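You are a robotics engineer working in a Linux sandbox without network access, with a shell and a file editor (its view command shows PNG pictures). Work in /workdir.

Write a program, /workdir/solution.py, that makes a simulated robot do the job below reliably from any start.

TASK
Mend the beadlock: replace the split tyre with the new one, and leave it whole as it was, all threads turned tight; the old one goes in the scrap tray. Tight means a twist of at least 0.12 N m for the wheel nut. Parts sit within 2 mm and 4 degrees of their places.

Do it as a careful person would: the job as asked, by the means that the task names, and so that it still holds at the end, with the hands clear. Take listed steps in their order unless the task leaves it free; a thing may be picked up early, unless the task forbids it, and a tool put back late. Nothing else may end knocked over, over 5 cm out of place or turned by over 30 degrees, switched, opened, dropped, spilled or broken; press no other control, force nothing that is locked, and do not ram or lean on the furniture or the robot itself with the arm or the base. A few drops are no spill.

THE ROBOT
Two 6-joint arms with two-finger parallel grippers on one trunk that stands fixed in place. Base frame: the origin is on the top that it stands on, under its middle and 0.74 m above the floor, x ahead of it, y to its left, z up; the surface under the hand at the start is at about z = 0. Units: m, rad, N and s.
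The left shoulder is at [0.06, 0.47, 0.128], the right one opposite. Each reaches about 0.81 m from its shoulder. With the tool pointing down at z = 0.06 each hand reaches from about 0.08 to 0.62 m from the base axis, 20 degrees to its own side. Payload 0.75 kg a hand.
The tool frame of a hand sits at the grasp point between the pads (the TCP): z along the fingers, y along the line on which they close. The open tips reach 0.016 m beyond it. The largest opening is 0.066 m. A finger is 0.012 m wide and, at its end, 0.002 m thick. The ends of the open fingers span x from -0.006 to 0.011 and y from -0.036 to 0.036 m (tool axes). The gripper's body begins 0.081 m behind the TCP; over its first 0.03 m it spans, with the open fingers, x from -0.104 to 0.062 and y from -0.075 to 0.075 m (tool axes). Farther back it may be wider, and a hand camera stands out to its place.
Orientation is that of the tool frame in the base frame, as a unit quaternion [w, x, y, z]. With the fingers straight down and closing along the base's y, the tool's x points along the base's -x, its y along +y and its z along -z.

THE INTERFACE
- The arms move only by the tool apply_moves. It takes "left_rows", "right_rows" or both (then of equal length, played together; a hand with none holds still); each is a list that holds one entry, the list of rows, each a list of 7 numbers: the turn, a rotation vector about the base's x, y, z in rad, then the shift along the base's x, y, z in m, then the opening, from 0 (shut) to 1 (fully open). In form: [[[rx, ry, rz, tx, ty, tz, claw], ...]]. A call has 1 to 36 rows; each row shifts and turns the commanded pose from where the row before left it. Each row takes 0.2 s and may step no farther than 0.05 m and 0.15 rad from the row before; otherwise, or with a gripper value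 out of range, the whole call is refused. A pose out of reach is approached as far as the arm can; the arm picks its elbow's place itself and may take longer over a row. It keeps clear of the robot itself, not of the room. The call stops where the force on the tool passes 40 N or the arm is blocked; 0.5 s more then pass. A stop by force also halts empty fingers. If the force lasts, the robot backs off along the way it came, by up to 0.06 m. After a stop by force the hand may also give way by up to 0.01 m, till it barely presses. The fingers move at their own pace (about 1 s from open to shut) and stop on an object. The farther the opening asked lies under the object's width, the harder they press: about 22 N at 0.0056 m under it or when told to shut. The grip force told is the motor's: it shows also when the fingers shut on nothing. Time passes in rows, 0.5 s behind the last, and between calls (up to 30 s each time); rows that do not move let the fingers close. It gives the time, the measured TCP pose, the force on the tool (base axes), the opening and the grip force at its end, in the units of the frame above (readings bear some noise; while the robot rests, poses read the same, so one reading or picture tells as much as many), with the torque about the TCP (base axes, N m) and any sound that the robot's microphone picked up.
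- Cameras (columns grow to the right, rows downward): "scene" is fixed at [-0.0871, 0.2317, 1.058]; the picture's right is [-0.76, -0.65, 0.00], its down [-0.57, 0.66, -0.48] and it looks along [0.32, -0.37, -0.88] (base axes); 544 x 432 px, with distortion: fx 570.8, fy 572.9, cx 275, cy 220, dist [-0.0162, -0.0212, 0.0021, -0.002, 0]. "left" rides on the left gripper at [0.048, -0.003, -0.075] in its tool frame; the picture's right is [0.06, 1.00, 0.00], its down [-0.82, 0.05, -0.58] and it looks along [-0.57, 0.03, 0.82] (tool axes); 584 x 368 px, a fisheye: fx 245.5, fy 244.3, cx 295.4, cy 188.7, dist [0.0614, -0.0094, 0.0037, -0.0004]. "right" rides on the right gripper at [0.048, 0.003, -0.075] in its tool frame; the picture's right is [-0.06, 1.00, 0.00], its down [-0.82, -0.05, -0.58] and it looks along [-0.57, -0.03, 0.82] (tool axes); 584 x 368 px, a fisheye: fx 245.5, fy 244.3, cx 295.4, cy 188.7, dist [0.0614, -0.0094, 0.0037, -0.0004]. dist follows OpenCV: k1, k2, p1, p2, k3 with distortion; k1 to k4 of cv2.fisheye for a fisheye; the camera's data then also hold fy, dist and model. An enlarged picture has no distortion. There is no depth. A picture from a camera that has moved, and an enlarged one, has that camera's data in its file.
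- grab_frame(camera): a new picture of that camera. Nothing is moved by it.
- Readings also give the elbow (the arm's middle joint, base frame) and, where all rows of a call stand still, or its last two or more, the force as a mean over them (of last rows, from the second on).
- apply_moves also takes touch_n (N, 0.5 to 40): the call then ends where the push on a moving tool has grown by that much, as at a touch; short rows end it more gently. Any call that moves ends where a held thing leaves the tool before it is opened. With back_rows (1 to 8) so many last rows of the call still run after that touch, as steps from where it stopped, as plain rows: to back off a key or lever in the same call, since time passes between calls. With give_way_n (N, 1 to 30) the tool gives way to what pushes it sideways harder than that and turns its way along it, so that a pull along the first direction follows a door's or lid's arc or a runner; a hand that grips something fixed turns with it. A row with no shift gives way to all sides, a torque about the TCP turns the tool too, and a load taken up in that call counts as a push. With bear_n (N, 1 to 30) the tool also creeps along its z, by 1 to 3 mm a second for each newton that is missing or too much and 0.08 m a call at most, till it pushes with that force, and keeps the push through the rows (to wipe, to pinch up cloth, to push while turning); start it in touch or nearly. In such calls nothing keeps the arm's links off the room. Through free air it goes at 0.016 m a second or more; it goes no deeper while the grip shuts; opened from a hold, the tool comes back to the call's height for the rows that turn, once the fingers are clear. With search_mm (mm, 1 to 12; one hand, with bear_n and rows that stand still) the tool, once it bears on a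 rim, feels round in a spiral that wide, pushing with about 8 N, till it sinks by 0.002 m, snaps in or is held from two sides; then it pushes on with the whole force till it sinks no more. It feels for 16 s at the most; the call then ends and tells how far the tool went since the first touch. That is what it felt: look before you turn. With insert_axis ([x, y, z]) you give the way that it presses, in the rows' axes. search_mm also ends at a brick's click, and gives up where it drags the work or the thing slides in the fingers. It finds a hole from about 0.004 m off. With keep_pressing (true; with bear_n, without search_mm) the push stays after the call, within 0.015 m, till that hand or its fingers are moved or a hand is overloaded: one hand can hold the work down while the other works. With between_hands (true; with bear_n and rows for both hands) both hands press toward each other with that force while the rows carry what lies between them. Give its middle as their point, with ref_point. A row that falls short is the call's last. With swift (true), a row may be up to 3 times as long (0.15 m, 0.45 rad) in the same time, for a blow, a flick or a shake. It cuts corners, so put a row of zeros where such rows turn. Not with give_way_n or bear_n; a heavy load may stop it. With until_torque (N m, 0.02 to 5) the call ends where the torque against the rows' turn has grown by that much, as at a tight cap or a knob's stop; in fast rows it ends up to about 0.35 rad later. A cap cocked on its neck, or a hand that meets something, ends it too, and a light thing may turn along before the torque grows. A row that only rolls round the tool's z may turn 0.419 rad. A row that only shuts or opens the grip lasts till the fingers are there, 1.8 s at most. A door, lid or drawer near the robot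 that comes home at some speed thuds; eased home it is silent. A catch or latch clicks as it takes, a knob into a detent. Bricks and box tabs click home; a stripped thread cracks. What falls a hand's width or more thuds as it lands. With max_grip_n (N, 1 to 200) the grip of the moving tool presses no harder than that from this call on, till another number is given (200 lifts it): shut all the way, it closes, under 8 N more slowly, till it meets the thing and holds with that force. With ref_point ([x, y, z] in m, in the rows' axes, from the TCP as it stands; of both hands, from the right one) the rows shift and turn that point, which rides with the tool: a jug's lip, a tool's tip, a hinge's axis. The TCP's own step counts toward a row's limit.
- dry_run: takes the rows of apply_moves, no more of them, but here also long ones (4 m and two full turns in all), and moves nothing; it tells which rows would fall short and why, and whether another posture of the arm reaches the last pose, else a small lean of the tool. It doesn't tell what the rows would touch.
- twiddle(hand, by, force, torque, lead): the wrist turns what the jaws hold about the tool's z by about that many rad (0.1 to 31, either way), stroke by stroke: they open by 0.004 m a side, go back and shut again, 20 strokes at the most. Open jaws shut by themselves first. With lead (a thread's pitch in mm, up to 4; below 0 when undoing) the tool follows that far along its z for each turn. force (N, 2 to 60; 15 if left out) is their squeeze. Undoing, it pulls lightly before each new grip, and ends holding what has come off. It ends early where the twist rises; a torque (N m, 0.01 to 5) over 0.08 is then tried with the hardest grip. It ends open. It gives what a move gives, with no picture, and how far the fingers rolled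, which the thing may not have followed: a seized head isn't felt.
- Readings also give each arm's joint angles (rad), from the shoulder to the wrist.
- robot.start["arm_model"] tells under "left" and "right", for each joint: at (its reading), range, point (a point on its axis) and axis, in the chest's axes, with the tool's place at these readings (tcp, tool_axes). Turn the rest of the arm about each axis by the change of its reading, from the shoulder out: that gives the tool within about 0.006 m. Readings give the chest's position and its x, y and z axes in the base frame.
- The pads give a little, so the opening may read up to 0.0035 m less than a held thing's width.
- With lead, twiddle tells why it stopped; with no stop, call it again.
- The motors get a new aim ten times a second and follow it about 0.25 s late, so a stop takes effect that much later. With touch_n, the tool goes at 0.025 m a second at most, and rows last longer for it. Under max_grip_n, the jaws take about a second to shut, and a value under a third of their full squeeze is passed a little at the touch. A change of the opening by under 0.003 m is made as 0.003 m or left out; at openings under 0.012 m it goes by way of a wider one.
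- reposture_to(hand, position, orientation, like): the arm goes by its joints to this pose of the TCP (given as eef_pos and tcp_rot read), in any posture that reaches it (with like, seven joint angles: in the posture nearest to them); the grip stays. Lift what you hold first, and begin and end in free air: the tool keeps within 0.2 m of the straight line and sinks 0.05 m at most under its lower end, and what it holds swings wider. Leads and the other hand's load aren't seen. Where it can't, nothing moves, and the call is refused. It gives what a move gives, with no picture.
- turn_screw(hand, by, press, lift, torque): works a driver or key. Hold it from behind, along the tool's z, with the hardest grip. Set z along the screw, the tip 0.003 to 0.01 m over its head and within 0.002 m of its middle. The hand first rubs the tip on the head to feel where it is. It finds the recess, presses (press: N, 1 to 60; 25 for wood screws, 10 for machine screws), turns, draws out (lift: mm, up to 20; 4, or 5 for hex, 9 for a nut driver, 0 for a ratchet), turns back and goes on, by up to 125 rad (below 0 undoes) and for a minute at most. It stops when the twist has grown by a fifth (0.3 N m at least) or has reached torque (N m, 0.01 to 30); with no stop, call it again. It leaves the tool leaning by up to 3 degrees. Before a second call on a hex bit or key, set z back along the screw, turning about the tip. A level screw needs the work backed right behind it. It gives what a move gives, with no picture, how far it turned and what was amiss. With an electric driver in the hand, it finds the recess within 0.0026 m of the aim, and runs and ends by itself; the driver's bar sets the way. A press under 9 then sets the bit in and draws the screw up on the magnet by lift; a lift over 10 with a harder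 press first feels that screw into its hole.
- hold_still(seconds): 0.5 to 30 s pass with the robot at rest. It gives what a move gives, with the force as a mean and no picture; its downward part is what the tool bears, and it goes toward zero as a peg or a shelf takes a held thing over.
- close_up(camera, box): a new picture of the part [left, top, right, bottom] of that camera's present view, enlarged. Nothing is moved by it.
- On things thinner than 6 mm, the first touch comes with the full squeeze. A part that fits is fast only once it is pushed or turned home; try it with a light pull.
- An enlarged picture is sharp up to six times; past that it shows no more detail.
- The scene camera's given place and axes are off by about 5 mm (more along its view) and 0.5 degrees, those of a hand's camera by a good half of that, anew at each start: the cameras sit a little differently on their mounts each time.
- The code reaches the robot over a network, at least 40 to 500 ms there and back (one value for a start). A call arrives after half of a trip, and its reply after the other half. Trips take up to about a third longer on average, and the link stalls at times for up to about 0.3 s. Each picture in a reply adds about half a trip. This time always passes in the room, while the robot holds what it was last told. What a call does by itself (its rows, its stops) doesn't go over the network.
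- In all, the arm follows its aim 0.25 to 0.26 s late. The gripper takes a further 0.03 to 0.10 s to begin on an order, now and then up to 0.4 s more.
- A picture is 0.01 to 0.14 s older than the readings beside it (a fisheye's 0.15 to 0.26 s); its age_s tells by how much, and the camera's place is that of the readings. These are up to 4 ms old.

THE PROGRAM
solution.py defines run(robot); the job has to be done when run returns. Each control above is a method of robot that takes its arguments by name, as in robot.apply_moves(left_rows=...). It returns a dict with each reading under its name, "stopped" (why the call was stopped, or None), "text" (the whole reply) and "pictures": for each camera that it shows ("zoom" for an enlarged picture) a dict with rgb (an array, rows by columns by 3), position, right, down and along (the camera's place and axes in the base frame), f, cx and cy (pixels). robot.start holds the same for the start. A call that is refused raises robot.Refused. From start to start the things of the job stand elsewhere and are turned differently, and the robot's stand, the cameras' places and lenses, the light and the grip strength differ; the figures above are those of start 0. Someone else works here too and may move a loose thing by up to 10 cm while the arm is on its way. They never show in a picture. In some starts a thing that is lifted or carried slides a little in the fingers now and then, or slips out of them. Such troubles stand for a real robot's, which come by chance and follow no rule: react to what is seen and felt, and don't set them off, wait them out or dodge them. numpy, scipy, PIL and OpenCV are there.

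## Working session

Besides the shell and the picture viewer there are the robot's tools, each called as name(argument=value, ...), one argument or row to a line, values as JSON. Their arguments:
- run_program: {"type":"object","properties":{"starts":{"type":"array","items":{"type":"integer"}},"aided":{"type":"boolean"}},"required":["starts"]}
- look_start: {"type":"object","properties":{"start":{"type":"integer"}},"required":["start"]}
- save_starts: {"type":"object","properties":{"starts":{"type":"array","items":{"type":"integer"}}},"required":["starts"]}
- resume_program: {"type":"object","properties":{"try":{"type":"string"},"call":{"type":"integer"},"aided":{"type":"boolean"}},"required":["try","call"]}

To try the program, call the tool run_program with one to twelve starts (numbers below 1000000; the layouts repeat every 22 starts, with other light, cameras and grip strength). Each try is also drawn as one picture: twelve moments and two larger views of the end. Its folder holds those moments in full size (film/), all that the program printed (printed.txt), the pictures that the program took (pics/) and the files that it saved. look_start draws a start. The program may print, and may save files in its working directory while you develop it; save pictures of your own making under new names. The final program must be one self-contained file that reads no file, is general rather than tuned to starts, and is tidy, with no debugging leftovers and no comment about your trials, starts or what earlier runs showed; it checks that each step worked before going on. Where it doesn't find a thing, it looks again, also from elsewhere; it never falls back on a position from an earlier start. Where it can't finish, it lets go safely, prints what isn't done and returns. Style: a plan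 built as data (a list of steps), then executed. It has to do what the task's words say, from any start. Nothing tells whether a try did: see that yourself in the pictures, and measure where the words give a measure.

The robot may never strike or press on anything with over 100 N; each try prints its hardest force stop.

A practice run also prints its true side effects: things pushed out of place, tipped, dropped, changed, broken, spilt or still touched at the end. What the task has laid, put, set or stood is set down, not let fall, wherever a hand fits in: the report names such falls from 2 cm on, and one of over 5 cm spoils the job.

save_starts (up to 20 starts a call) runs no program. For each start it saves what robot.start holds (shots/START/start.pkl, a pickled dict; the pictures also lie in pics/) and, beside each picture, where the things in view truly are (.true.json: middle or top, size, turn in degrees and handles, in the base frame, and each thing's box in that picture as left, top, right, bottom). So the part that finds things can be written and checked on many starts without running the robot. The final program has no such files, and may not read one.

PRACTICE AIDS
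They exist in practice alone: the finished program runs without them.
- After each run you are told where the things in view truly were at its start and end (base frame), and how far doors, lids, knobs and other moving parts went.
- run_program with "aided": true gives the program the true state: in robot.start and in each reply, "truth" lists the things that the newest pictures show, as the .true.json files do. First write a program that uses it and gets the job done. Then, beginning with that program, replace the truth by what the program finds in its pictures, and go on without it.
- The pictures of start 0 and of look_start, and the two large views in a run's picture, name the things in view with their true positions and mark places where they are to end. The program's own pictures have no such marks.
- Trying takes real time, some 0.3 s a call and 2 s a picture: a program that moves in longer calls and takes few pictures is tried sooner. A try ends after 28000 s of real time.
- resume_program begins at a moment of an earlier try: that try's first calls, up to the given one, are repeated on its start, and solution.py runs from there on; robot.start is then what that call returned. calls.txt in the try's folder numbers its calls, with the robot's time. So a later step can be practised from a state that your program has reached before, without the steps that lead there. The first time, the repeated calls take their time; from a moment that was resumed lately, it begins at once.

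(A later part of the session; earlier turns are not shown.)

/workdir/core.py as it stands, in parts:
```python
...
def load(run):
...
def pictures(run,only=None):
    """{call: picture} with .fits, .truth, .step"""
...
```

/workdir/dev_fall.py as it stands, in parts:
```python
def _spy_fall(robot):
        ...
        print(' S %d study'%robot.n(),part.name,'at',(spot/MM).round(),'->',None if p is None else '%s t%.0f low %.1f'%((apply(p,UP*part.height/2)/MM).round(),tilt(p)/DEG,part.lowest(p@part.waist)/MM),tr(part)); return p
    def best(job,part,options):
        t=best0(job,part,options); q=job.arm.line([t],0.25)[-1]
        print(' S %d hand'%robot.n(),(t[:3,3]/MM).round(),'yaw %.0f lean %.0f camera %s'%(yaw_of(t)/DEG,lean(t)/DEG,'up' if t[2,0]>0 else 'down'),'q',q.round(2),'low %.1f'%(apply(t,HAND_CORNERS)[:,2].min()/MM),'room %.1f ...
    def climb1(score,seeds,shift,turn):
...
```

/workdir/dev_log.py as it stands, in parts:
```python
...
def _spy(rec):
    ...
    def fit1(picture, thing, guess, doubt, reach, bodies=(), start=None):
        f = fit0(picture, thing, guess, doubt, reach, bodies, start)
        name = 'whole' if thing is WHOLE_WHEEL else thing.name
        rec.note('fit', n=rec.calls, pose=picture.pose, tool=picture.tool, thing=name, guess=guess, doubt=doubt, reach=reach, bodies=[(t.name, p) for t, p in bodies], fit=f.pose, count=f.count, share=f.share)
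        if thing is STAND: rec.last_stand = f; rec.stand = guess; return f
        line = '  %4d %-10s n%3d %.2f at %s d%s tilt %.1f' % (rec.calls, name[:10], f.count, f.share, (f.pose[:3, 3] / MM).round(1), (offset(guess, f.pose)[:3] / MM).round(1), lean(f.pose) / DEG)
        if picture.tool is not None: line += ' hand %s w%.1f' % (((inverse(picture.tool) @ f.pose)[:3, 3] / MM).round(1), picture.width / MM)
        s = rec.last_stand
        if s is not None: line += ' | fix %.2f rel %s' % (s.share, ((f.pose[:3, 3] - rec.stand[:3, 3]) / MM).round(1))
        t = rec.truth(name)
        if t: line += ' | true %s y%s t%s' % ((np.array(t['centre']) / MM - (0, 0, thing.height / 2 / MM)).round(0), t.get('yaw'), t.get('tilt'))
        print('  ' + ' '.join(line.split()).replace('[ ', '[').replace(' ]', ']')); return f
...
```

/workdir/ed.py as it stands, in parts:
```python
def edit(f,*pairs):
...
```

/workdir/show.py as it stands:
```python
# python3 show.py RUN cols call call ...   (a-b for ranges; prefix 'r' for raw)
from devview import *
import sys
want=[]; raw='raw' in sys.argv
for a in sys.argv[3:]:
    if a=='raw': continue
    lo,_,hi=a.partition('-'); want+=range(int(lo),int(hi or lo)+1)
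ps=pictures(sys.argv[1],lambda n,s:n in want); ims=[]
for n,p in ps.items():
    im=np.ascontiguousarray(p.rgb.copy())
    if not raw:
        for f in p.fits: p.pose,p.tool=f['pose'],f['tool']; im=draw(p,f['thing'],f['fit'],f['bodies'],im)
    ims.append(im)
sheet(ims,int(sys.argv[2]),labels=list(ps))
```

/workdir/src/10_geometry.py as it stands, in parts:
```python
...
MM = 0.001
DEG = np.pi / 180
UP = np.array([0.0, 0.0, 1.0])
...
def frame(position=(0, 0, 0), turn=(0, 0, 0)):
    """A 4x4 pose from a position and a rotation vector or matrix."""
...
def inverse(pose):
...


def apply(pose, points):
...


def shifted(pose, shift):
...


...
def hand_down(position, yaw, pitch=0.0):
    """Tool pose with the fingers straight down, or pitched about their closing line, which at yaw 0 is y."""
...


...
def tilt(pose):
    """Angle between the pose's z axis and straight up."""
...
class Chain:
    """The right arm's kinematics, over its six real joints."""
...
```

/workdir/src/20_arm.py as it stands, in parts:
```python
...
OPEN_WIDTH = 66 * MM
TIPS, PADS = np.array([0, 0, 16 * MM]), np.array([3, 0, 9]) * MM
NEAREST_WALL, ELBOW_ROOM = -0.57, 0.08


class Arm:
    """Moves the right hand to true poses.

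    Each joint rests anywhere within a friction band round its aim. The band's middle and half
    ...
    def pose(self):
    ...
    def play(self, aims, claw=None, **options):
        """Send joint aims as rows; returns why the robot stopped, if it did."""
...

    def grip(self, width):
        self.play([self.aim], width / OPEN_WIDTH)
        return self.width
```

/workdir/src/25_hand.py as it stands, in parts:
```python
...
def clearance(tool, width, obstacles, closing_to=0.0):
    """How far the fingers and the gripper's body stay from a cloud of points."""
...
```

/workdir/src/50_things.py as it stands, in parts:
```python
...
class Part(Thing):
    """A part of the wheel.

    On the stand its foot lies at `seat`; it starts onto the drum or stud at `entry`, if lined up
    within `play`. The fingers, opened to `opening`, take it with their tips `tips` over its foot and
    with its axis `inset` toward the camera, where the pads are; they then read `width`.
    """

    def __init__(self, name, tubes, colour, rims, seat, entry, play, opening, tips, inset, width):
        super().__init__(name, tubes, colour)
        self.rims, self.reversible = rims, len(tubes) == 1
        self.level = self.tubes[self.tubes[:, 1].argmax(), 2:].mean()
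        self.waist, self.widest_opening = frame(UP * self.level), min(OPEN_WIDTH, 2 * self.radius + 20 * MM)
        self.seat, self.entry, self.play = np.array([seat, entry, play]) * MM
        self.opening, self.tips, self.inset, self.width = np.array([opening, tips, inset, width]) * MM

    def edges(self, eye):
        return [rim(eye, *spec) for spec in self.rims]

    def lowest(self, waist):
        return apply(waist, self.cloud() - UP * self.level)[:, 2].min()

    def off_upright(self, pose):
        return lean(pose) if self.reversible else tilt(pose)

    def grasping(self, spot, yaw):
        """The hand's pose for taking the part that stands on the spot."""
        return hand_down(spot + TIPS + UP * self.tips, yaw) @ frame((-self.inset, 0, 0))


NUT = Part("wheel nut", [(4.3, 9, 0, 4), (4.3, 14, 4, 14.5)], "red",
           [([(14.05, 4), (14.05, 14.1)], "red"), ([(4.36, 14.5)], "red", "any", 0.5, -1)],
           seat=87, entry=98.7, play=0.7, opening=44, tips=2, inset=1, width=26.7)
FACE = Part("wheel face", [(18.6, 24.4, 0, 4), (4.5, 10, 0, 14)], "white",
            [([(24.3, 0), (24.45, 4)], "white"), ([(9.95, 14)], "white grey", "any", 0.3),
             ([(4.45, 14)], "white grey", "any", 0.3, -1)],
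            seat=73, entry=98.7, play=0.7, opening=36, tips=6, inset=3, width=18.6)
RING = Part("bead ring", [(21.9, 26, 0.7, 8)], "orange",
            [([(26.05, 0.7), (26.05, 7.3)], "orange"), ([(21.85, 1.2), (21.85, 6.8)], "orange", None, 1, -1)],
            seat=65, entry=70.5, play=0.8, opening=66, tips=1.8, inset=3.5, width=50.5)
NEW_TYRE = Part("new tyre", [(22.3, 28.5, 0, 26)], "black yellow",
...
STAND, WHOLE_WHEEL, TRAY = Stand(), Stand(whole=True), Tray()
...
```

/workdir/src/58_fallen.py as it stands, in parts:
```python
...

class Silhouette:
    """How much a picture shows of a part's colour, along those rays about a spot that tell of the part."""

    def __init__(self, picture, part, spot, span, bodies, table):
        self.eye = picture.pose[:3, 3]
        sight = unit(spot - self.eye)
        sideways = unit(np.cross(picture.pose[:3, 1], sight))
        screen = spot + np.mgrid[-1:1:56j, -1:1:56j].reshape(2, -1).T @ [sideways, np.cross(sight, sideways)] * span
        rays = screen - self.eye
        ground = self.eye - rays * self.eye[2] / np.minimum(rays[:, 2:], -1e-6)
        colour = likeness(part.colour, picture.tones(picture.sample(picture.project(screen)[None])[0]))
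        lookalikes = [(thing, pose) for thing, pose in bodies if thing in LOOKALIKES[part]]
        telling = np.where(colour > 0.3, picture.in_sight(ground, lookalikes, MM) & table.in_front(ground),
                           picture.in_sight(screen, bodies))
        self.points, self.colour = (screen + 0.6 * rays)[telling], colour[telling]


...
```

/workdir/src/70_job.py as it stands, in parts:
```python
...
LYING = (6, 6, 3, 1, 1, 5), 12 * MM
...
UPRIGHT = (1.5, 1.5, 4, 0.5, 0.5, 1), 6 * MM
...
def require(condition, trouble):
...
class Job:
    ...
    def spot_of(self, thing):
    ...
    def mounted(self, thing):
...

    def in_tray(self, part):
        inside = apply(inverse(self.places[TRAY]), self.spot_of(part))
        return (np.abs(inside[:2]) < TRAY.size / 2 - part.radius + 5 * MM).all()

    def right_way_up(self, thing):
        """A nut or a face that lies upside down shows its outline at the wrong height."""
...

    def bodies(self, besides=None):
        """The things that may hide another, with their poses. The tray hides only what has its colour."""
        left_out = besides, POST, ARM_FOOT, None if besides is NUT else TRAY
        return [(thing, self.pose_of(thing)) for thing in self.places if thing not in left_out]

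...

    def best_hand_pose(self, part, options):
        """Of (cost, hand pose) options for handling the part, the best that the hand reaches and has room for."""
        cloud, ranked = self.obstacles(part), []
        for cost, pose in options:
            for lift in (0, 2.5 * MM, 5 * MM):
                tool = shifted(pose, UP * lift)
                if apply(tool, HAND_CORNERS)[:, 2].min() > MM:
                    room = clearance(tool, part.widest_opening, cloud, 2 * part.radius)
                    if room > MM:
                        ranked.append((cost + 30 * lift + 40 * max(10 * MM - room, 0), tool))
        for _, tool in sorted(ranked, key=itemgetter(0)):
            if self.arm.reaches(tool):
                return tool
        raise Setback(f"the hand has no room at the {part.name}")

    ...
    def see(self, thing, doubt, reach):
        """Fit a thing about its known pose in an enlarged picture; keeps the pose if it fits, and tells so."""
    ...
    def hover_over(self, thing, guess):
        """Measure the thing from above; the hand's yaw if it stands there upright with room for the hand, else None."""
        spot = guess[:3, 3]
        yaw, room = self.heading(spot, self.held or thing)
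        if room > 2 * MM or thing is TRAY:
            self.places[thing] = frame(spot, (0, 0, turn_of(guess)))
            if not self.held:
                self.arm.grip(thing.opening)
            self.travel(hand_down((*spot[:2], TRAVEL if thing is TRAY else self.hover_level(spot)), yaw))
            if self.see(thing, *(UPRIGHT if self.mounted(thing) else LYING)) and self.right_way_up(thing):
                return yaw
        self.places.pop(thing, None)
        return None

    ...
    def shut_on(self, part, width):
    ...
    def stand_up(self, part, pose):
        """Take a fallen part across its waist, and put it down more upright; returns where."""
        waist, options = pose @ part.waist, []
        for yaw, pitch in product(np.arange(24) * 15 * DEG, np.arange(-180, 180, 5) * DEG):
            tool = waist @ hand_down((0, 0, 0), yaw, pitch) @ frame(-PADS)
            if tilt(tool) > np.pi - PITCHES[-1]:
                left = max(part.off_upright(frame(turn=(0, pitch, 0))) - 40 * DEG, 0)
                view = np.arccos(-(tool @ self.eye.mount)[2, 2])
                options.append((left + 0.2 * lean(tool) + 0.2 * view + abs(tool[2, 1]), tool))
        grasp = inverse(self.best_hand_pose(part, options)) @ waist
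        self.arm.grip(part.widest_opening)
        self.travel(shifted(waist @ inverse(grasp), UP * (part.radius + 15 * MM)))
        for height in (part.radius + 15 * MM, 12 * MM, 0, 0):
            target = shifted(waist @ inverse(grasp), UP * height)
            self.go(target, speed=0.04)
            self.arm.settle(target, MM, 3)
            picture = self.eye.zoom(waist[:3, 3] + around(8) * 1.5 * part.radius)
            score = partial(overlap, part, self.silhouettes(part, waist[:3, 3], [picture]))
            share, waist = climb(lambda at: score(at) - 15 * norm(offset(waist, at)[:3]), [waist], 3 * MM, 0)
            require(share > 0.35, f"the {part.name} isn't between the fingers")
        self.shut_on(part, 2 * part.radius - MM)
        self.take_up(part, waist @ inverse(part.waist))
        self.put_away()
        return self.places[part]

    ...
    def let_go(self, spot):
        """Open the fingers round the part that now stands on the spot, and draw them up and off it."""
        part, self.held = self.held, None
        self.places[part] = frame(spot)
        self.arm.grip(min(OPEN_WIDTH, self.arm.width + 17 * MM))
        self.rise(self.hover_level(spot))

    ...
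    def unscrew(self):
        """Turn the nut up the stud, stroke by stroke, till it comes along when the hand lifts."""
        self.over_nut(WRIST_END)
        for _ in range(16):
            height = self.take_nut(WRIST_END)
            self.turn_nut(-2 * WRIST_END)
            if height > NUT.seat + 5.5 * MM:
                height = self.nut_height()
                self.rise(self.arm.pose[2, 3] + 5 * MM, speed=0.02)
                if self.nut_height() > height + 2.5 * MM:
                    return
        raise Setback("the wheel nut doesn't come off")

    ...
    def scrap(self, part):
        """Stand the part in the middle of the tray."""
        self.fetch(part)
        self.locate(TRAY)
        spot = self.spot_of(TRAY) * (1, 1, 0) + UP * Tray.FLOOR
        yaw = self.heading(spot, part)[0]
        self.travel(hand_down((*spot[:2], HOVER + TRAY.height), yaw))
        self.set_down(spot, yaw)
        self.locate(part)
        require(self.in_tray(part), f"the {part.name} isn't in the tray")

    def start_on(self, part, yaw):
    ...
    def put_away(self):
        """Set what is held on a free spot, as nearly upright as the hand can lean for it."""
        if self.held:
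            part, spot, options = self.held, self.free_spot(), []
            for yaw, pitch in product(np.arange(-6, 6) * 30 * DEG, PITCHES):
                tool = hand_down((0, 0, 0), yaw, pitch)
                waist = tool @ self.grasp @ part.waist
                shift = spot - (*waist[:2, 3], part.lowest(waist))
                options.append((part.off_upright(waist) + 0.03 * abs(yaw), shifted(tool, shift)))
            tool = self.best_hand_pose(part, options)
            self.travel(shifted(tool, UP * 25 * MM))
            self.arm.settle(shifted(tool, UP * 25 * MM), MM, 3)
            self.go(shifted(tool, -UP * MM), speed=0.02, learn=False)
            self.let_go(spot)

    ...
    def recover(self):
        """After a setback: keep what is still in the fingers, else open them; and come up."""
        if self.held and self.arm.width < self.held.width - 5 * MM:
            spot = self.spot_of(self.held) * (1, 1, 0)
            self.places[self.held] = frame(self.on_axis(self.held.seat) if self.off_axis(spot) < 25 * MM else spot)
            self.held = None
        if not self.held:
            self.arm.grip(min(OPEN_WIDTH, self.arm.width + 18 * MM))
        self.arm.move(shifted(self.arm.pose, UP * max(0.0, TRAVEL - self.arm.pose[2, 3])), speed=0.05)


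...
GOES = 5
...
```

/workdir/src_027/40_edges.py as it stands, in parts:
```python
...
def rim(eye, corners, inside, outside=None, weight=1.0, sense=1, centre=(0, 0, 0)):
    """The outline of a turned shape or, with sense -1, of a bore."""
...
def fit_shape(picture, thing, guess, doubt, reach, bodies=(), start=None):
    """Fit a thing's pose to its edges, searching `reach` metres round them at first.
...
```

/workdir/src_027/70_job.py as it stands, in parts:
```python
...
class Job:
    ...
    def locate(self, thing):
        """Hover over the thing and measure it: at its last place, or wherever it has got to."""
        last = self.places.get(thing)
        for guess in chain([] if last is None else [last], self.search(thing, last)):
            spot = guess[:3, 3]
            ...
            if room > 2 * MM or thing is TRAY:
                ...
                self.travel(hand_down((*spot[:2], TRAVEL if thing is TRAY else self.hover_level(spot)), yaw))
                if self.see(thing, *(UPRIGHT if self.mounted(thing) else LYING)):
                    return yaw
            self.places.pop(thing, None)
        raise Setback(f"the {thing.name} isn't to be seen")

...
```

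```bash
cd /workdir && python3 show.py 029_start11 2 468 537 && cat > q.py <<'EOF'
from core import *
import glob
class Bore(Thing):
    def edges(self,eye): return [rim(eye,[(4.36,14.5)],"red","any",1,-1)]
B=Bore('bore',[])
for f in sorted(glob.glob('runs/02[379]*/log.pkl')):
    run=f.split('/')[1]
    want={kw['n'] for n,kw,r in load(run) if n=='note' and kw['tag']=='fit' and kw['thing']=='wheel nut' and kw['doubt']==LYING[0] and kw['share']>0.45}
    out=[]
    for n,p in pictures(run,lambda n,s:n in want).items():
        F=p.fits[-1]; p.pose,p.tool=F['pose'],F['tool']
        g=fit_shape(p,B,shifted(F['fit'],UP*2*MM),(0.1,0.1,3,0.1,0.1,0.1),1.5*MM)
        out.append('%d z%.1f bore %.1f (%.2f)'%(n,F['fit'][2,3]/MM,(g.pose-F['fit'])[2,3]/MM,g.share))
    print(run,out)
EOF
python3 q.py
```

```text
023_start10 ['125 z1.1 bore 0.1 (0.96)', '284 z1.1 bore 0.1 (0.96)']
023_start11 ['123 z0.0 bore 0.1 (1.00)', '292 z0.4 bore 0.1 (1.00)']
023_start15 ['123 z1.3 bore 0.1 (1.00)', '292 z0.9 bore 0.1 (1.00)']
023_start16 ['120 z0.9 bore 0.1 (1.00)', '272 z0.8 bore 0.1 (1.00)']
023_start18 ['130 z-0.2 bore 0.1 (0.96)', '310 z-0.1 bore 0.1 (1.00)']
023_start19 ['126 z1.2 bore 0.1 (1.00)', '270 z1.0 bore 0.1 (1.00)']
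023_start2 []
023_start20 ['122 z1.1 bore 0.2 (1.00)']
023_start3 []
023_start6 ['126 z1.0 bore 0.1 (0.96)', '272 z0.9 bore 0.1 (0.96)']
023_start7 ['123 z-0.0 bore 0.1 (1.00)', '298 z0.1 bore 0.2 (1.00)']
023_start9 ['124 z2.1 bore 0.1 (1.00)', '306 z2.1 bore 0.1 (0.96)']
027_start0 ['120 z0.4 bore 0.1 (1.00)', '272 z-0.1 bore 0.1 (1.00)']
027_start13 ['115 z0.6 bore 0.1 (1.00)', '293 z0.2 bore 0.1 (1.00)']
027_start2 ['123 z0.8 bore 0.1 (1.00)', '269 z0.9 bore 0.1 (1.00)']
027_start21 ['122 z0.8 bore 0.2 (1.00)', '274 z1.0 bore 0.1 (1.00)']
027_start3 ['123 z1.0 bore 0.1 (1.00)', '302 z0.9 bore 0.1 (1.00)']
027_start5 ['121 z1.1 bore 0.1 (1.00)', '266 z1.1 bore 0.1 (1.00)']
029_start11 ['377 z0.3 bore 0.2 (1.00)', '457 z1.4 bore 0.1 (1.00)', '468 z1.1 bore 0.1 (1.00)', '537 z-1.7 bore 2.4 (1.00)', '634 z1.4 bore 0.1 (1.00)']
```

View /workdir/tmp/a.png

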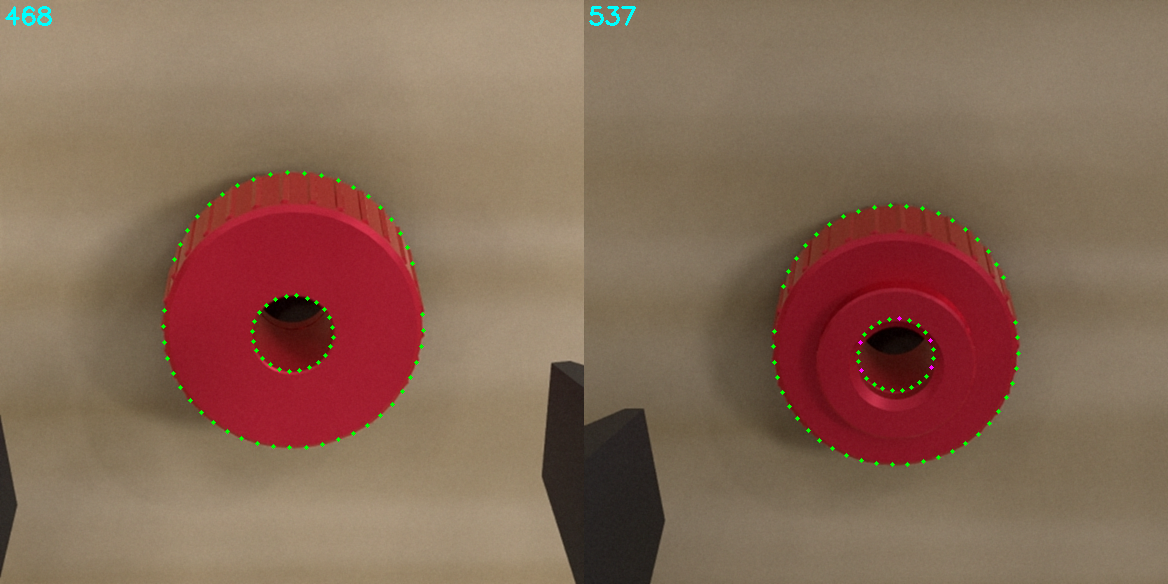

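```bash
cd /workdir && cat > q.py <<'EOF'
from ed import edit
edit('58_fallen.py',('''class Silhouette:''','''class NutBore(Thing):
    def edges(self, eye):
        return [rim(eye, [(4.36, 14.5)], "red", "any", sense=-1)]


def upside_down(picture, part, pose):
    """Upside down, the nut's bore ends above its broad part, and the face's rim is off the table."""
    if part is NUT:
        doubt = 0.1, 0.1, 3, 0.1, 0.1, 0.1
        bore = fit_shape(picture, NutBore("nut's bore", []), shifted(pose, UP * 2 * MM), doubt, 1.5 * MM)
        return bore.share > 0.7 and bore.pose[2, 3] > pose[2, 3] + 1.2 * MM
    return part is FACE and pose[2, 3] > 6 * MM


class Silhouette:'''))
edit('50_things.py',('''        self.waist, self.widest_opening = frame(UP * self.level), min(OPEN_WIDTH, 2 * self.radius + 20 * MM)
''','''        self.waist = frame(UP * self.level)
'''))
edit('20_arm.py',('''    def grip(self, width):
        self.play([self.aim], width / OPEN_WIDTH)
        return self.width''','''    def grip(self, width):
        self.play([self.aim], width / OPEN_WIDTH)
        return self.width

    def release(self):
        self.grip(opening_for(self.width))'''),
('''NEAREST_WALL, ELBOW_ROOM = -0.57, 0.08
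''','''NEAREST_WALL, ELBOW_ROOM = -0.57, 0.08


def opening_for(width):
    return min(OPEN_WIDTH, width + 17.5 * MM)
'''))
edit('50_things.py',
('''    within `play`. The fingers, opened to `opening`, take it with their tips `tips` over its foot and
    with its axis `inset` toward the camera, where the pads are; they then read `width`.''','''    within `play`. The fingers take it with their tips `tips` over its foot and with its axis `inset`
    toward the camera, where the pads are; they then read `width`. Its `waist` is where it is widest.'''),
('play, opening, tips','play, tips'),
('''        self.opening, self.tips, self.inset, self.width = np.array([opening, tips, inset, width]) * MM
''','''        self.tips, self.inset, self.width = np.array([tips, inset, width]) * MM
        self.opening = opening_for(self.width)
'''),(' opening=44,',''),(' opening=36,',''),('0.8, opening=66, tips=1.8','0.8, tips=1.8'),
('''None, 1, -1)],
                seat=39, entry=70.5, play=0.8, opening=66,''','''None, 1, -1)],
                seat=39, entry=70.5, play=0.8,'''),('0.8, opening=66,','0.8,'))
edit('70_job.py',
(('    def in_tray(self','    def bodies(self'),''),
('''        require(self.in_tray(part), f"the {part.name} isn't in the tray")
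''','''        inside = apply(inverse(self.places[TRAY]), self.spot_of(part))
        require((np.abs(inside[:2]) < TRAY.size / 2 - part.radius).all(), f"the {part.name} isn't in the tray")
'''),
('''            if self.see(thing, *(UPRIGHT if self.mounted(thing) else LYING)) and self.right_way_up(thing):
                return yaw
''','''            if self.see(thing, *(UPRIGHT if self.mounted(thing) else LYING)):
                if self.mounted(thing) or not upside_down(self.picture, thing, self.places[thing]):
                    return yaw
'''),
('''    def best_hand_pose(self, part, options):
        """Of (cost, hand pose) options for handling the part, the best that the hand reaches and has room for."""''',
'''    def best_hand_pose(self, part, width, options):
        """Of (cost, hand pose) options for holding the part at that width, the best that there is reach and room for."""'''),
('clearance(tool, part.widest_opening, cloud, 2 * part.radius)','clearance(tool, opening_for(width), cloud, width)'),
(('''        """Take a fallen part across its waist''','''            if tilt(tool) >'''),'''        """Take a fallen part across its waist or hub, and put it down more upright; returns where."""
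        waist, options = pose @ part.waist, []
        by_hub = part is FACE and tilt(pose) < 40 * DEG
        level, width = (part.height, part.width) if by_hub else (part.level, 2 * part.radius - MM)
        for yaw, pitch in product(np.arange(24) * 15 * DEG, np.arange(-180, 180, 5) * DEG):
            tool = pose @ hand_down(UP * level, yaw, pitch) @ frame(-PADS)
'''),
('self.best_hand_pose(part, options)) @ waist\n        self.arm.grip(part.widest_opening)','self.best_hand_pose(part, width, options)) @ waist\n        self.arm.grip(opening_for(width))'),
('self.shut_on(part, 2 * part.radius - MM)','self.shut_on(part, width)'),
('tool = self.best_hand_pose(part, options)','tool = self.best_hand_pose(part, self.arm.width, options)'),
('''        self.arm.grip(min(OPEN_WIDTH, self.arm.width + 17 * MM))
''','''        self.arm.release()
'''),
('''            self.arm.grip(min(OPEN_WIDTH, self.arm.width + 18 * MM))
''','''            self.arm.release()
'''))
EOF
python3 q.py; sed -i 's/def best(job,part,options)/def best(job,part,width,options)/; s/best0(job,part,options)/best0(job,part,width,options)/; s/clearance(t,part.widest_opening,job.obstacles(part),2\*part.radius)/clearance(t,opening_for(width),job.obstacles(part),width)/' dev_fall.py
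sed -i "s/name = 'whole' if thing is WHOLE_WHEEL else thing.name/name = 'whole' if thing is WHOLE_WHEEL else thing.name/" dev_log.py
cat > tmp/seed.py <<'EOF'
SEED=2; GOES=2
CASES=[('FACE','flip'),('FACE','stand'),('NUT','stand'),('RING','drop'),('NEW_TYRE','stand'),('FACE','drop')]
EOF
python3 dev_resume.py 027_start21 "put on the new tyre" > tmp/saved.py; ./build.sh tmp/saved.py tmp/seed.py dev_fall.py exp_j.py
```

```text
built
resume at call 188 put on the new tyre
```

resume_program(
  try="027_start21",
  call=188,
  aided=true,
)

```text
start 21: the program ran to its end; ended at 754 s after 136 calls; force stops 2, the hardest at 40 N; side effects: none; picture: runs/030_start21/film.png
truly, at the start (base frame, m): new tyre middle [0.248, -0.364, 0.013], turned 105.0 degrees; bead ring middle [0.247, -0.25, 0.069], turned -90.0 degrees; spoked wheel face middle [0.247, -0.25, 0.08], turned -90.0 degrees; wheel nut middle [0.247, -0.25, 0.094], turned -90.0 degrees; split tyre middle [0.247, -0.25, 0.052], turned -90.0 degrees; scrap tray top [0.133, -0.101, 0.004], turned -72.0 degrees; wiring chart middle [0.506, 0.38, 0.133], turned -90.0 degrees; wheel leaflet middle [0.495, -0.307, 0.133], turned -88.0 degrees; white plug middle [0.239, 0.329, 0.005], turned -90.0 degrees; blue plug middle [0.239, 0.271, 0.006], turned -90.0 degrees; blue plug middle [0.239, 0.219, 0.006], turned -90.0 degrees; scrap tray middle [0.133, -0.101, 0.015], turned -72.0 degrees; blue lead middle [0.142, 0.245, 0.003]; red plug middle [0.239, 0.161, 0.006], turned -90.0 degrees
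truly, at the end (base frame, m): new tyre middle [0.248, -0.364, 0.013], turned 105.0 degrees; bead ring middle [0.043, -0.208, 0.004], turned -90.0 degrees; spoked wheel face middle [0.276, -0.058, 0.007], turned 78.0 degrees; wheel nut middle [0.284, -0.118, 0.008], turned -79.0 degrees; split tyre middle [0.135, -0.096, 0.017], turned -105.0 degrees; scrap tray top [0.134, -0.097, 0.004], turned -73.0 degrees; wiring chart middle [0.506, 0.38, 0.133], turned -90.0 degrees; white plug middle [0.239, 0.329, 0.005], turned -90.0 degrees; blue plug middle [0.239, 0.271, 0.006], turned -90.0 degrees; blue plug middle [0.239, 0.219, 0.006], turned -90.0 degrees; red plug middle [0.255, 0.167, 0.006], turned -87.0 degrees; blue lead middle [0.142, 0.245, 0.003]
 S 191 hand [276. -35.  19.] yaw 135 lean 40 camera up q [ 1.34  0.83  1.13 -0.56  1.61 -0.94] low 5.8 room 16.7
 S 205 hand [263. -27.  35.] yaw -60 lean 45 camera down q [ 1.34  1.01  0.76 -0.53  1.96  2.31] low 17.0 room 34.6 left 85
 S 227 study wheel face at [270. -40.   2.] -> [283. -59.   8.] t1 low 0.4 true [276. -58.   7.] t0
 S 227 hand [277. -54.  21.] yaw 136 lean 34 camera up q [ 1.3   0.71  1.32 -0.51  1.46 -0.94] low 6.2 room 11.1
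mess failed the wheel face isn't between the fingers
-- messed FACE flip
   !! call 250 stopped: stopped in row 6 (right hand): the force on the tool passed its limit at 40 N (the readings are from after the stop); the commanded pose
find wheel face: stopped in row 6 (right hand): the force on the tool passed its limit at 40 N (the readings are from after the stop); the commanded pose is now
R wheel face flip True true [276. -58.   7.] t0 calls 71
   !! call 268 stopped: stopped in row 8 (right hand): the force on the tool passed its limit at 40 N (the readings are from after the stop); the commanded pose
mess failed stopped in row 8 (right hand): the force on the tool passed its limit at 40 N (the readings are from after the stop); the commanded pose is now the 
-- messed FACE stand
R wheel face stand True true [276. -58.   7.] t0 calls 16
mess failed the wheel nut isn't between the fingers
-- messed NUT stand
 S 310 study wheel nut at [ 289. -120.   12.] -> None true [ 284. -118.    8.] t0
   !! call 312 stopped: stopped in row 8 (right hand): the arm was blocked (upper arm on something outside); the commanded pose is now the measured one
find wheel nut: stopped in row 8 (right hand): the arm was blocked (upper arm on something outside); the commanded pose is now the measured one
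   !! call 322 stopped: stopped in row 23 (right hand): the arm was blocked; the commanded pose is now the measured one
find wheel nut: stopped in row 23 (right hand): the arm was blocked; the commanded pose is now the measured one
R wheel nut stand False true [ 284. -118.    8.] t0 calls 49
cpu 20 s
```

```bash
cd /workdir; grep -v "^   climb" runs/030_start21/out.txt | cut -c1-150 | head -120
```

```text
  191 wheel face n129 0.97 at [281.5 -40.9 0.1] d[0.1 -0.2 0.] tilt 0.1 hand [1.7 1.2 74.9] w35.9 | true [274. -40. 0.] y-89.0 t0
 S 191 hand [276. -35.  19.] yaw 135 lean 40 camera up q [ 1.34  0.83  1.13 -0.56  1.61 -0.94] low 5.8 room 16.7 
 S 205 hand [263. -27.  35.] yaw -60 lean 45 camera down q [ 1.34  1.01  0.76 -0.53  1.96  2.31] low 17.0 room 34.6 left 85
 S 227 study wheel face at [270. -40.   2.] -> [283. -59.   8.] t1 low 0.4 true [276. -58.   7.] t0
 S 227 hand [277. -54.  21.] yaw 136 lean 34 camera up q [ 1.3   0.71  1.32 -0.51  1.46 -0.94] low 6.2 room 11.1 
mess failed the wheel face isn't between the fingers
-- messed FACE flip
== find wheel face call 237 t 585
   !! call 250 stopped: stopped in row 6 (right hand): the force on the tool passed its limit at 40 N (the readings are from after the stop); the comm
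find wheel face: stopped in row 6 (right hand): the force on the tool passed its limit at 40 N (the readings are from after the stop); the commanded p
  259 wheel face n101 0.89 at [287.5 -54. -2.8] d[1.5 3. -2.8] tilt 2.4 hand [-50.1 374.2 217.4] w36.0 | true [276. -58. 0.] y78.0 t0
R wheel face flip True true [276. -58.   7.] t0 calls 71
  263 wheel face n 0 0.00 at [287.5 -54. -2.8] d[0. 0. 0.] tilt 0.0 hand [60.3 443. 285.] w36.0 | true [276. -58. 0.] y78.0 t0
   !! call 268 stopped: stopped in row 8 (right hand): the force on the tool passed its limit at 40 N (the readings are from after the stop); the comm
mess failed stopped in row 8 (right hand): the force on the tool passed its limit at 40 N (the readings are from after the stop); the commanded pose i
-- messed FACE stand
== find wheel face call 270 t 653
  275 wheel face n 99 0.79 at [288.1 -58.4 -0.4] d[-1.3 -12.1 -0.4] tilt 0.3 hand [-125.2 4. 361.2] w36.0 | true [276. -58. 0.] y78.0 t0
R wheel face stand True true [276. -58.   7.] t0 calls 16
  278 wheel nut n 66 0.96 at [288.8 -119.9 3.2] d[-1.9 -0.3 2.3] tilt 2.0 hand [-54.2 -84.4 425.9] w44.0 | true [284. -118. 1.] y-79.0 t0
  278 nut's bore n 24 1.00 at [288.9 -119.9 3.6] d[0.1 0. -1.5] tilt 2.0 hand [-54.3 -84.8 425.6] w44.0
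  284 wheel nut n 0 0.00 at [288.8 -119.9 3.2] d[0. 0. 0.] tilt 2.0 hand [153.2 23.7 476.5] w44.0 | true [284. -118. 1.] y-79.0 t0
mess failed the wheel nut isn't between the fingers
-- messed NUT stand
== find wheel nut call 286 t 688
  290 wheel nut n 0 0.00 at [288.8 -119.9 3.2] d[0. 0. 0.] tilt 0.0 hand [241.9 -181.9 555.1] w44.0 | true [284. -118. 1.] y-79.0 t0
 S 310 study wheel nut at [ 289. -120.   12.] -> None true [ 284. -118.    8.] t0
   !! call 312 stopped: stopped in row 8 (right hand): the arm was blocked (upper arm on something outside); the commanded pose is now the measured on
find wheel nut: stopped in row 8 (right hand): the arm was blocked (upper arm on something outside); the commanded pose is now the measured one
   !! call 322 stopped: stopped in row 23 (right hand): the arm was blocked; the commanded pose is now the measured one
find wheel nut: stopped in row 23 (right hand): the arm was blocked; the commanded pose is now the measured one
R wheel nut stand False true [ 284. -118.    8.] t0 calls 49
== end call 324 t 754
cpu 20 s
```

```bash
cd /workdir && cat > q.py <<'EOF'
from core import *
log=load('030_start21'); calls=[(n,kw,r) for n,kw,r in log if n!='note']
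for i,(n,kw,r) in enumerate(calls):
    if 222<=i+188<=256 and n=='apply_moves':
        rows=np.array(kw['right_rows'][0]); print(i+188,len(rows),rows[:,:6].sum(0).round(3),r['right_eef_pos'],r['right_joint angles'],r['time'])
        t=r['text']; k=[l for l in t.split('\n') if not l.startswith(('right_','left_','time','chest','truth'))]
        if any(len(x)>30 for x in k): print('      ',' | '.join(k)[:330])
EOF
python3 q.py; sed -n 1,22p runs/030_start21/out.txt | cut -c1-150
```

```text
222 27 [-0.071 -0.079 -0.614 -0.051 -0.096 -0.067] [0.2576, -0.0382, 0.1459] [1.33, 0.899, 0.0, 0.597, -0.576, 2.185, 2.255] 551.3
       right hand out of reach, approached as far as the arm can: row 1 (row 1: joint 5 at its end (1 is at the shoulder); short by 0.009 m and 0.14 rad) | right joints allow a turn about the tool's z of: [0.698, -5.236]
224 17 [-0.083  0.442 -0.563 -0.033 -0.097 -0.105] [0.2569, -0.0366, 0.142] [1.323, 0.909, 0.0, 0.576, -0.545, 2.19, 2.236] 553.2
       right hand out of reach, approached as far as the arm can: row 1 (row 1: joint 5 at its end (1 is at the shoulder); short by 0.011 m and 0.087 rad) | right joints allow a turn about the tool's z of: [0.698, -5.236]
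226 22 [ 0.568  0.587 -0.747  0.019 -0.073 -0.024] [0.2589, -0.0283, 0.1446] [1.323, 0.934, 0.0, 0.508, -0.545, 2.19, 2.183] 555.2
       right hand out of reach, approached as far as the arm can: row 1 (row 1: joint 5 at its end (1 is at the shoulder); short by 0.013 m and 0.052 rad) | right joints allow a turn about the tool's z of: [0.873, -5.236]
228 1 [0. 0. 0. 0. 0. 0.] [0.2582, -0.0263, 0.1437] [1.323, 0.944, 0.0, 0.487, -0.543, 2.196, 2.178] 564.8
       right joints allow a turn about the tool's z of: [0.873, -5.236]
229 36 [-2.917 -0.021  2.142 -0.281 -0.154 -0.184] [0.2596, -0.0242, 0.1469] [1.335, 0.951, 0.0, 0.473, -0.588, 2.192, 2.133] 566.0
       right hand out of reach, approached as far as the arm can: row 1 (row 1: joint 5 at its end (1 is at the shoulder); short by 0.015 m and 0.087 rad) | right joints allow a turn about the tool's z of: [0.873, -5.061]
230 1 [ 0.026 -0.053  0.007  0.016  0.007  0.003] [0.2729, -0.0157, 0.1492] [1.33, 1.011, 0.0, 0.351, -0.653, 2.194, 2.089] 567.4
       right joints allow a turn about the tool's z of: [0.873, -5.061]
231 33 [-0.227  2.044  1.633 -0.305 -0.138 -0.018] [0.2749, -0.0155, 0.1487] [1.326, 1.026, 0.0, 0.321, -0.66, 2.203, 2.093] 568.6
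       right hand out of reach, approached as far as the arm can: row 1 (row 1: joint 5 at its end (1 is at the shoulder); short by 0.019 m and 0.122 rad) | right joints allow a turn about the tool's z of: [0.873, -5.061]
232 31 [-1.33  -3.303 -1.64  -0.216 -0.063  0.135] [0.2783, -0.0165, 0.1465] [1.326, 1.025, 0.0, 0.346, -0.681, 2.19, 2.131] 569.9
       right hand out of reach, approached as far as the arm can: row 1 (row 1: joint 5 at its end (1 is at the shoulder); short by 0.009 m and 0.105 rad) | right joints allow a turn about the tool's z of: [0.873, -5.061]
233 29 [-0.368 -1.424  1.164 -0.041  0.029  0.119] [0.2376, 0.0179, 0.2542] [1.555, 0.508, 0.0, 1.756, -2.124, 1.602, 2.005] 576.7
       right joints allow a turn about the tool's z of: [1.047, -5.061]
234 27 [-0.695 -0.201  2.    -0.022  0.322 -0.018] [0.2438, 0.1817, 0.2412] [1.302, 0.497, 0.0, 1.408, -3.044, 0.216, 2.349] 581.2
       right hand out of reach, approached as far as the arm can: row 17 (row 17: joint 4 at its end (1 is at the shoulder); short by 0.005 m and 0.052 rad) | right joints allow a turn about the tool's z of: [0.698, -5.411]
236 1 [0. 0. 0. 0. 0. 0.] [0.2441, 0.1819, 0.2407] [1.3, 0.499, 0.0, 1.407, -3.063, 0.216, 2.365] 583.8
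       right joints allow a turn about the tool's z of: [0.698, -5.411]
237 16 [-0.121  0.533  1.678  0.034 -0.103  0.017] [0.2441, 0.1816, 0.2378] [1.3, 0.499, 0.0, 1.407, -3.058, 0.202, 2.36] 585.0
       right hand out of reach, approached as far as the arm can: row 1 (row 1: joint 4 at its end (1 is at the shoulder); short by 0.01 m and 0.14 rad) | right joints allow a turn about the tool's z of: [0.698, -5.411]
238 36 [-0.823 -0.109 -4.077  0.233  0.082 -0.184] [0.2681, 0.193, 0.2021] [1.539, 1.192, 0.0, 0.318, -1.548, 1.22, 0.892] 588.0
       right hand out of reach, approached as far as the arm can: row 9 (row 9: joint 2 at its end (1 is at the shoulder); short by 0.004 m and 0.105 rad) | right joints allow a turn about the tool's z of: [2.094, -3.84]
239 21 [ 0.177  1.438 -0.581  0.083 -0.045 -0.459] [0.269, 0.19, 0.2002] [1.541, 1.218, 0.0, 0.267, -1.536, 1.243, 0.85] 589.1
       right hand out of reach, approached as far as the arm can: row 1 (row 1: joint 2 at its end (1 is at the shoulder); short by 0.015 m and 0.105 rad) | right joints allow a turn about the tool's z of: [2.094, -3.84]
241 36 [ 1.359 -0.153 -1.104  0.238  0.034  0.159] [0.2822, 0.2357, 0.3822] [1.407, 0.976, 0.0, 0.311, -1.611, 0.548, 0.658] 592.9
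       right hand out of reach, approached as far as the arm can: row 6 (row 6: the arm is stretched; short by 0.021 m and 0.052 rad) | right joints allow a turn about the tool's z of: [2.618, -3.665]
242 3 [ 0.014  0.057  0.024 -0.024  0.008 -0.008] [0.2616, 0.2422, 0.3774] [1.442, 1.012, 0.0, 0.244, -1.532, 0.572, 0.613] 594.6
       right joints allow a turn about the tool's z of: [0.0, 0.0]
244 36 [ 0.062 -1.062 -1.454  0.243 -0.163 -0.188] [0.2071, 0.1053, 0.107] [1.641, 0.785, 0.0, 1.253, -1.403, 1.253, 0.998] 601.2
       right hand out of reach, approached as far as the arm can: row 20 (row 20: the arm would meet the robot's body; short by 0.013 m and 0.122 rad) | right joints allow a turn about the tool's z of: [1.92, -4.014] | the right forearm leant on something, up to 7 N
245 14 [ 0.287  0.005 -0.19  -0.065  0.012 -0.057] [0.2072, 0.1054, 0.107] [1.641, 0.785, 0.0, 1.251, -1.403, 1.253, 0.998] 602.4
       right hand out of reach, approached as far as the arm can: row 1 (row 1: the arm would meet the robot's body; short by 0.026 m and 0.105 rad) | right joints allow a turn about the tool's z of: [1.92, -4.014] | the right forearm leant on something, up to 6 N
247 36 [-2.192  0.355 -0.535 -0.179 -0.554  0.336] [0.2074, 0.1056, 0.1069] [1.641, 0.787, 0.0, 1.25, -1.403, 1.253, 0.998] 605.1
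       right hand out of reach, approached as far as the arm can: row 1 (row 1: the arm would meet the robot's body; short by 0.039 m and 0.122 rad) | right joints allow a turn about the tool's z of: [1.92, -4.014] | the right forearm leant on something, up to 5 N
248 16 [-0.029  0.643 -0.889 -0.317  0.132  0.025] [0.2075, 0.1056, 0.1069] [1.641, 0.787, 0.0, 1.25, -1.403, 1.253, 0.998] 606.4
       right hand out of reach, approached as far as the arm can: row 1 (row 1: the arm would meet the robot's body; short by 0.036 m and 0.087 rad) | right joints allow a turn about the tool's z of: [1.92, -4.014] | the right forearm leant on something, up to 5 N
250 36 [-0.237 -0.63  -1.277 -0.151  0.09   0.174] [0.2779, 0.148, 0.094] [1.44, 0.944, 0.0, 1.367, -2.32, 1.173, 1.499] 610.0
       right joints allow a turn about the tool's z of: [1.571, -4.538] | the right forearm leant on something, up to 6 N | stops so far: 1, the hardest at 40 N | stopped in row 6 (right hand): the force on the tool passed its limit at 40 N (the readings are from after the stop); the commanded pose is now the measured one
251 1 [0. 0. 0. 0. 0. 0.] [0.278, 0.1479, 0.0942] [1.44, 0.942, 0.0, 1.367, -2.318, 1.171, 1.499] 612.2
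       right joints allow a turn about the tool's z of: [1.571, -4.538] | stops so far: 1, the hardest at 40 N
252 10 [-0.07   0.114 -0.024 -0.035 -0.064  0.019] [0.2339, 0.0851, 0.1037] [1.532, 0.691, 0.0, 1.738, -2.164, 1.176, 1.506] 615.2
       right joints allow a turn about the tool's z of: [1.396, -4.538] | stops so far: 1, the hardest at 40 N
253 36 [-1.855 -0.701 -1.24  -0.408 -0.186  0.578] [0.0716, -0.2304, 0.4284] [2.26, -0.222, 0.0, 1.698, -1.429, 2.189, 0.152] 620.5
       right hand out of reach, approached as far as the arm can: row 21 (row 21: joint 5 at its end (1 is at the shoulder); short by 0.028 m and 0.105 rad) | right joints allow a turn about the tool's z of: [2.793, -3.142] | stops so far: 1, the hardest at 40 N
254 10 [-0.29  -0.081 -0.384 -0.058  0.121 -0.006] [0.069, -0.226, 0.4287] [2.255, -0.202, 0.0, 1.682, -1.436, 2.19, 0.14] 621.7
       right hand out of reach, approached as far as the arm can: row 1 (row 1: joint 5 at its end (1 is at the shoulder); short by 0.02 m and 0.07 rad) | right joints allow a turn about the tool's z of: [2.793, -3.142] | stops so far: 1, the hardest at 40 N
256 1 [0. 0. 0. 0. 0. 0.] [0.0688, -0.2251, 0.4294] [2.251, -0.197, 0.0, 1.676, -1.436, 2.19, 0.133] 624.9
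       right joints allow a turn about the tool's z of: [2.793, -3.142] | stops so far: 1, the hardest at 40 N
  191 wheel face n129 0.97 at [281.5 -40.9 0.1] d[0.1 -0.2 0.] tilt 0.1 hand [1.7 1.2 74.9] w35.9 | true [274. -40. 0.] y-89.0 t0
 S 191 hand [276. -35.  19.] yaw 135 lean 40 camera up q [ 1.34  0.83  1.13 -0.56  1.61 -0.94] low 5.8 room 16.7 
   climb 196 0.72 [0.9 0.3 0.3]
   climb 198 0.63 [0. 0. 0.]
   climb 201 0.50 [-0.  -1.6  0.3]
   climb 203 0.49 [-0.1 -0.9  0.5]
 S 205 hand [263. -27.  35.] yaw -60 lean 45 camera down q [ 1.34  1.01  0.76 -0.53  1.96  2.31] low 17.0 room 34.6 left 85
   climb 227 0.79 [-0.3  0.5  2.5]
 S 227 study wheel face at [270. -40.   2.] -> [283. -59.   8.] t1 low 0.4 true [276. -58.   7.] t0
 S 227 hand [277. -54.  21.] yaw 136 lean 34 camera up q [ 1.3   0.71  1.32 -0.51  1.46 -0.94] low 6.2 room 11.1 
   climb 235 0.00 [0. 0. 0.]
mess failed the wheel face isn't between the fingers
-- messed FACE flip
== find wheel face call 237 t 585
   !! call 250 stopped: stopped in row 6 (right hand): the force on the tool passed its limit at 40 N (the readings are from after the stop); the comm
find wheel face: stopped in row 6 (right hand): the force on the tool passed its limit at 40 N (the readings are from after the stop); the commanded p
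  259 wheel face n101 0.89 at [287.5 -54. -2.8] d[1.5 3. -2.8] tilt 2.4 hand [-50.1 374.2 217.4] w36.0 | true [276. -58. 0.] y78.0 t0
R wheel face flip True true [276. -58.   7.] t0 calls 71
  263 wheel face n 0 0.00 at [287.5 -54. -2.8] d[0. 0. 0.] tilt 0.0 hand [60.3 443. 285.] w36.0 | true [276. -58. 0.] y78.0 t0
   !! call 268 stopped: stopped in row 8 (right hand): the force on the tool passed its limit at 40 N (the readings are from after the stop); the comm
mess failed stopped in row 8 (right hand): the force on the tool passed its limit at 40 N (the readings are from after the stop); the commanded pose i
-- messed FACE stand
```

```bash
cd /workdir && cat > q.py <<'EOF'
from core import *
import glob,re,collections
lo=np.full(6,9.);hi=-lo; kinds=collections.Counter(); big=0
for f in sorted(glob.glob('runs/02[3789]*/log.pkl')+glob.glob('runs/030*/log.pkl')):
    run=f.split('/')[1]; calls=[(n,kw,r) for n,kw,r in load(run) if n!='note']; first=True
    for i,(n,kw,r) in enumerate(calls):
        if n!='apply_moves': continue
        for l in r['text'].split('\n'):
            if not l.startswith(('right_','left_','time','chest','truth','right joints allow')): kinds[re.sub(r'[-\d.]+','#',l)[:110]]+=1
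        if 'out of reach' in r['text'] and first: print(run,i,r['right_joint angles'],[l for l in r['text'].split('\n') if 'out of reach' in l]); first=False
        if run[:3] in('023','027'): q=np.array(r['right_joint angles'])[Chain.JOINTS]; lo=np.minimum(lo,q); hi=np.maximum(hi,q)
print(lo,hi)
for k,v in kinds.most_common(): print(v,k)
print({k:v for k,v in calls[30][2].items() if k not in('truth','pictures','text')}.keys())
EOF
python3 q.py
```

```text
030_start21 26 [1.34, 0.918, 0.0, 0.557, -0.616, 2.192, 2.128] ['right hand out of reach, approached as far as the arm can: row 2 (row 2: joint 5 at its end (1 is at the shoulder); short by 0.009 m and 0.0 rad)']
[ 0.087 -0.632  0.728 -0.098  0.698 -2.695] [1.66  0.871 2.747 0.126 2.004 2.679]
232 stops so far: #, the hardest at # N
71 hardest press of base, trunk or arm so far: # N
60 stops so far: #
37 the right upper arm leant on something, up to # N
35 right hand out of reach, approached as far as the arm can: row # (row #: joint # at its end (# is at the shoul
21 stopped in row # (right hand): the arm was blocked (upper arm on something outside); the commanded pose is now
10 right hand out of reach, approached as far as the arm can: row # (row #: the arm would meet the robot's body; 
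6 right hand out of reach, approached as far as the arm can: row # (row #: joint #, # at its end (# is at the sh
5 the right forearm leant on something, up to # N
3 stopped in row # (right hand): the force on the tool passed its limit at # N (the readings are from after the 
1 stopped in row # (right hand): the held thing left the tool; the commanded pose is now the measured one
1 right hand out of reach, approached as far as the arm can: row # (row #: the arm is stretched; short by # m an
1 stopped in row # (right hand): the arm was blocked; the commanded pose is now the measured one
dict_keys(['stopped', 'time', 'left_eef_pos', 'left_tcp_rot', 'left_force', 'left_ft_torque', 'left_gripper_width', 'left_grip_force', 'left_joint angles', 'left_elbow', 'right_eef_pos', 'right_tcp_rot', 'right_force', 'right_ft_torque', 'right_gripper_width', 'right_grip_force', 'right_joint angles', 'right_elbow', "right joints allow a turn about the tool's z of", 'chest position', 'chest axes'])
```

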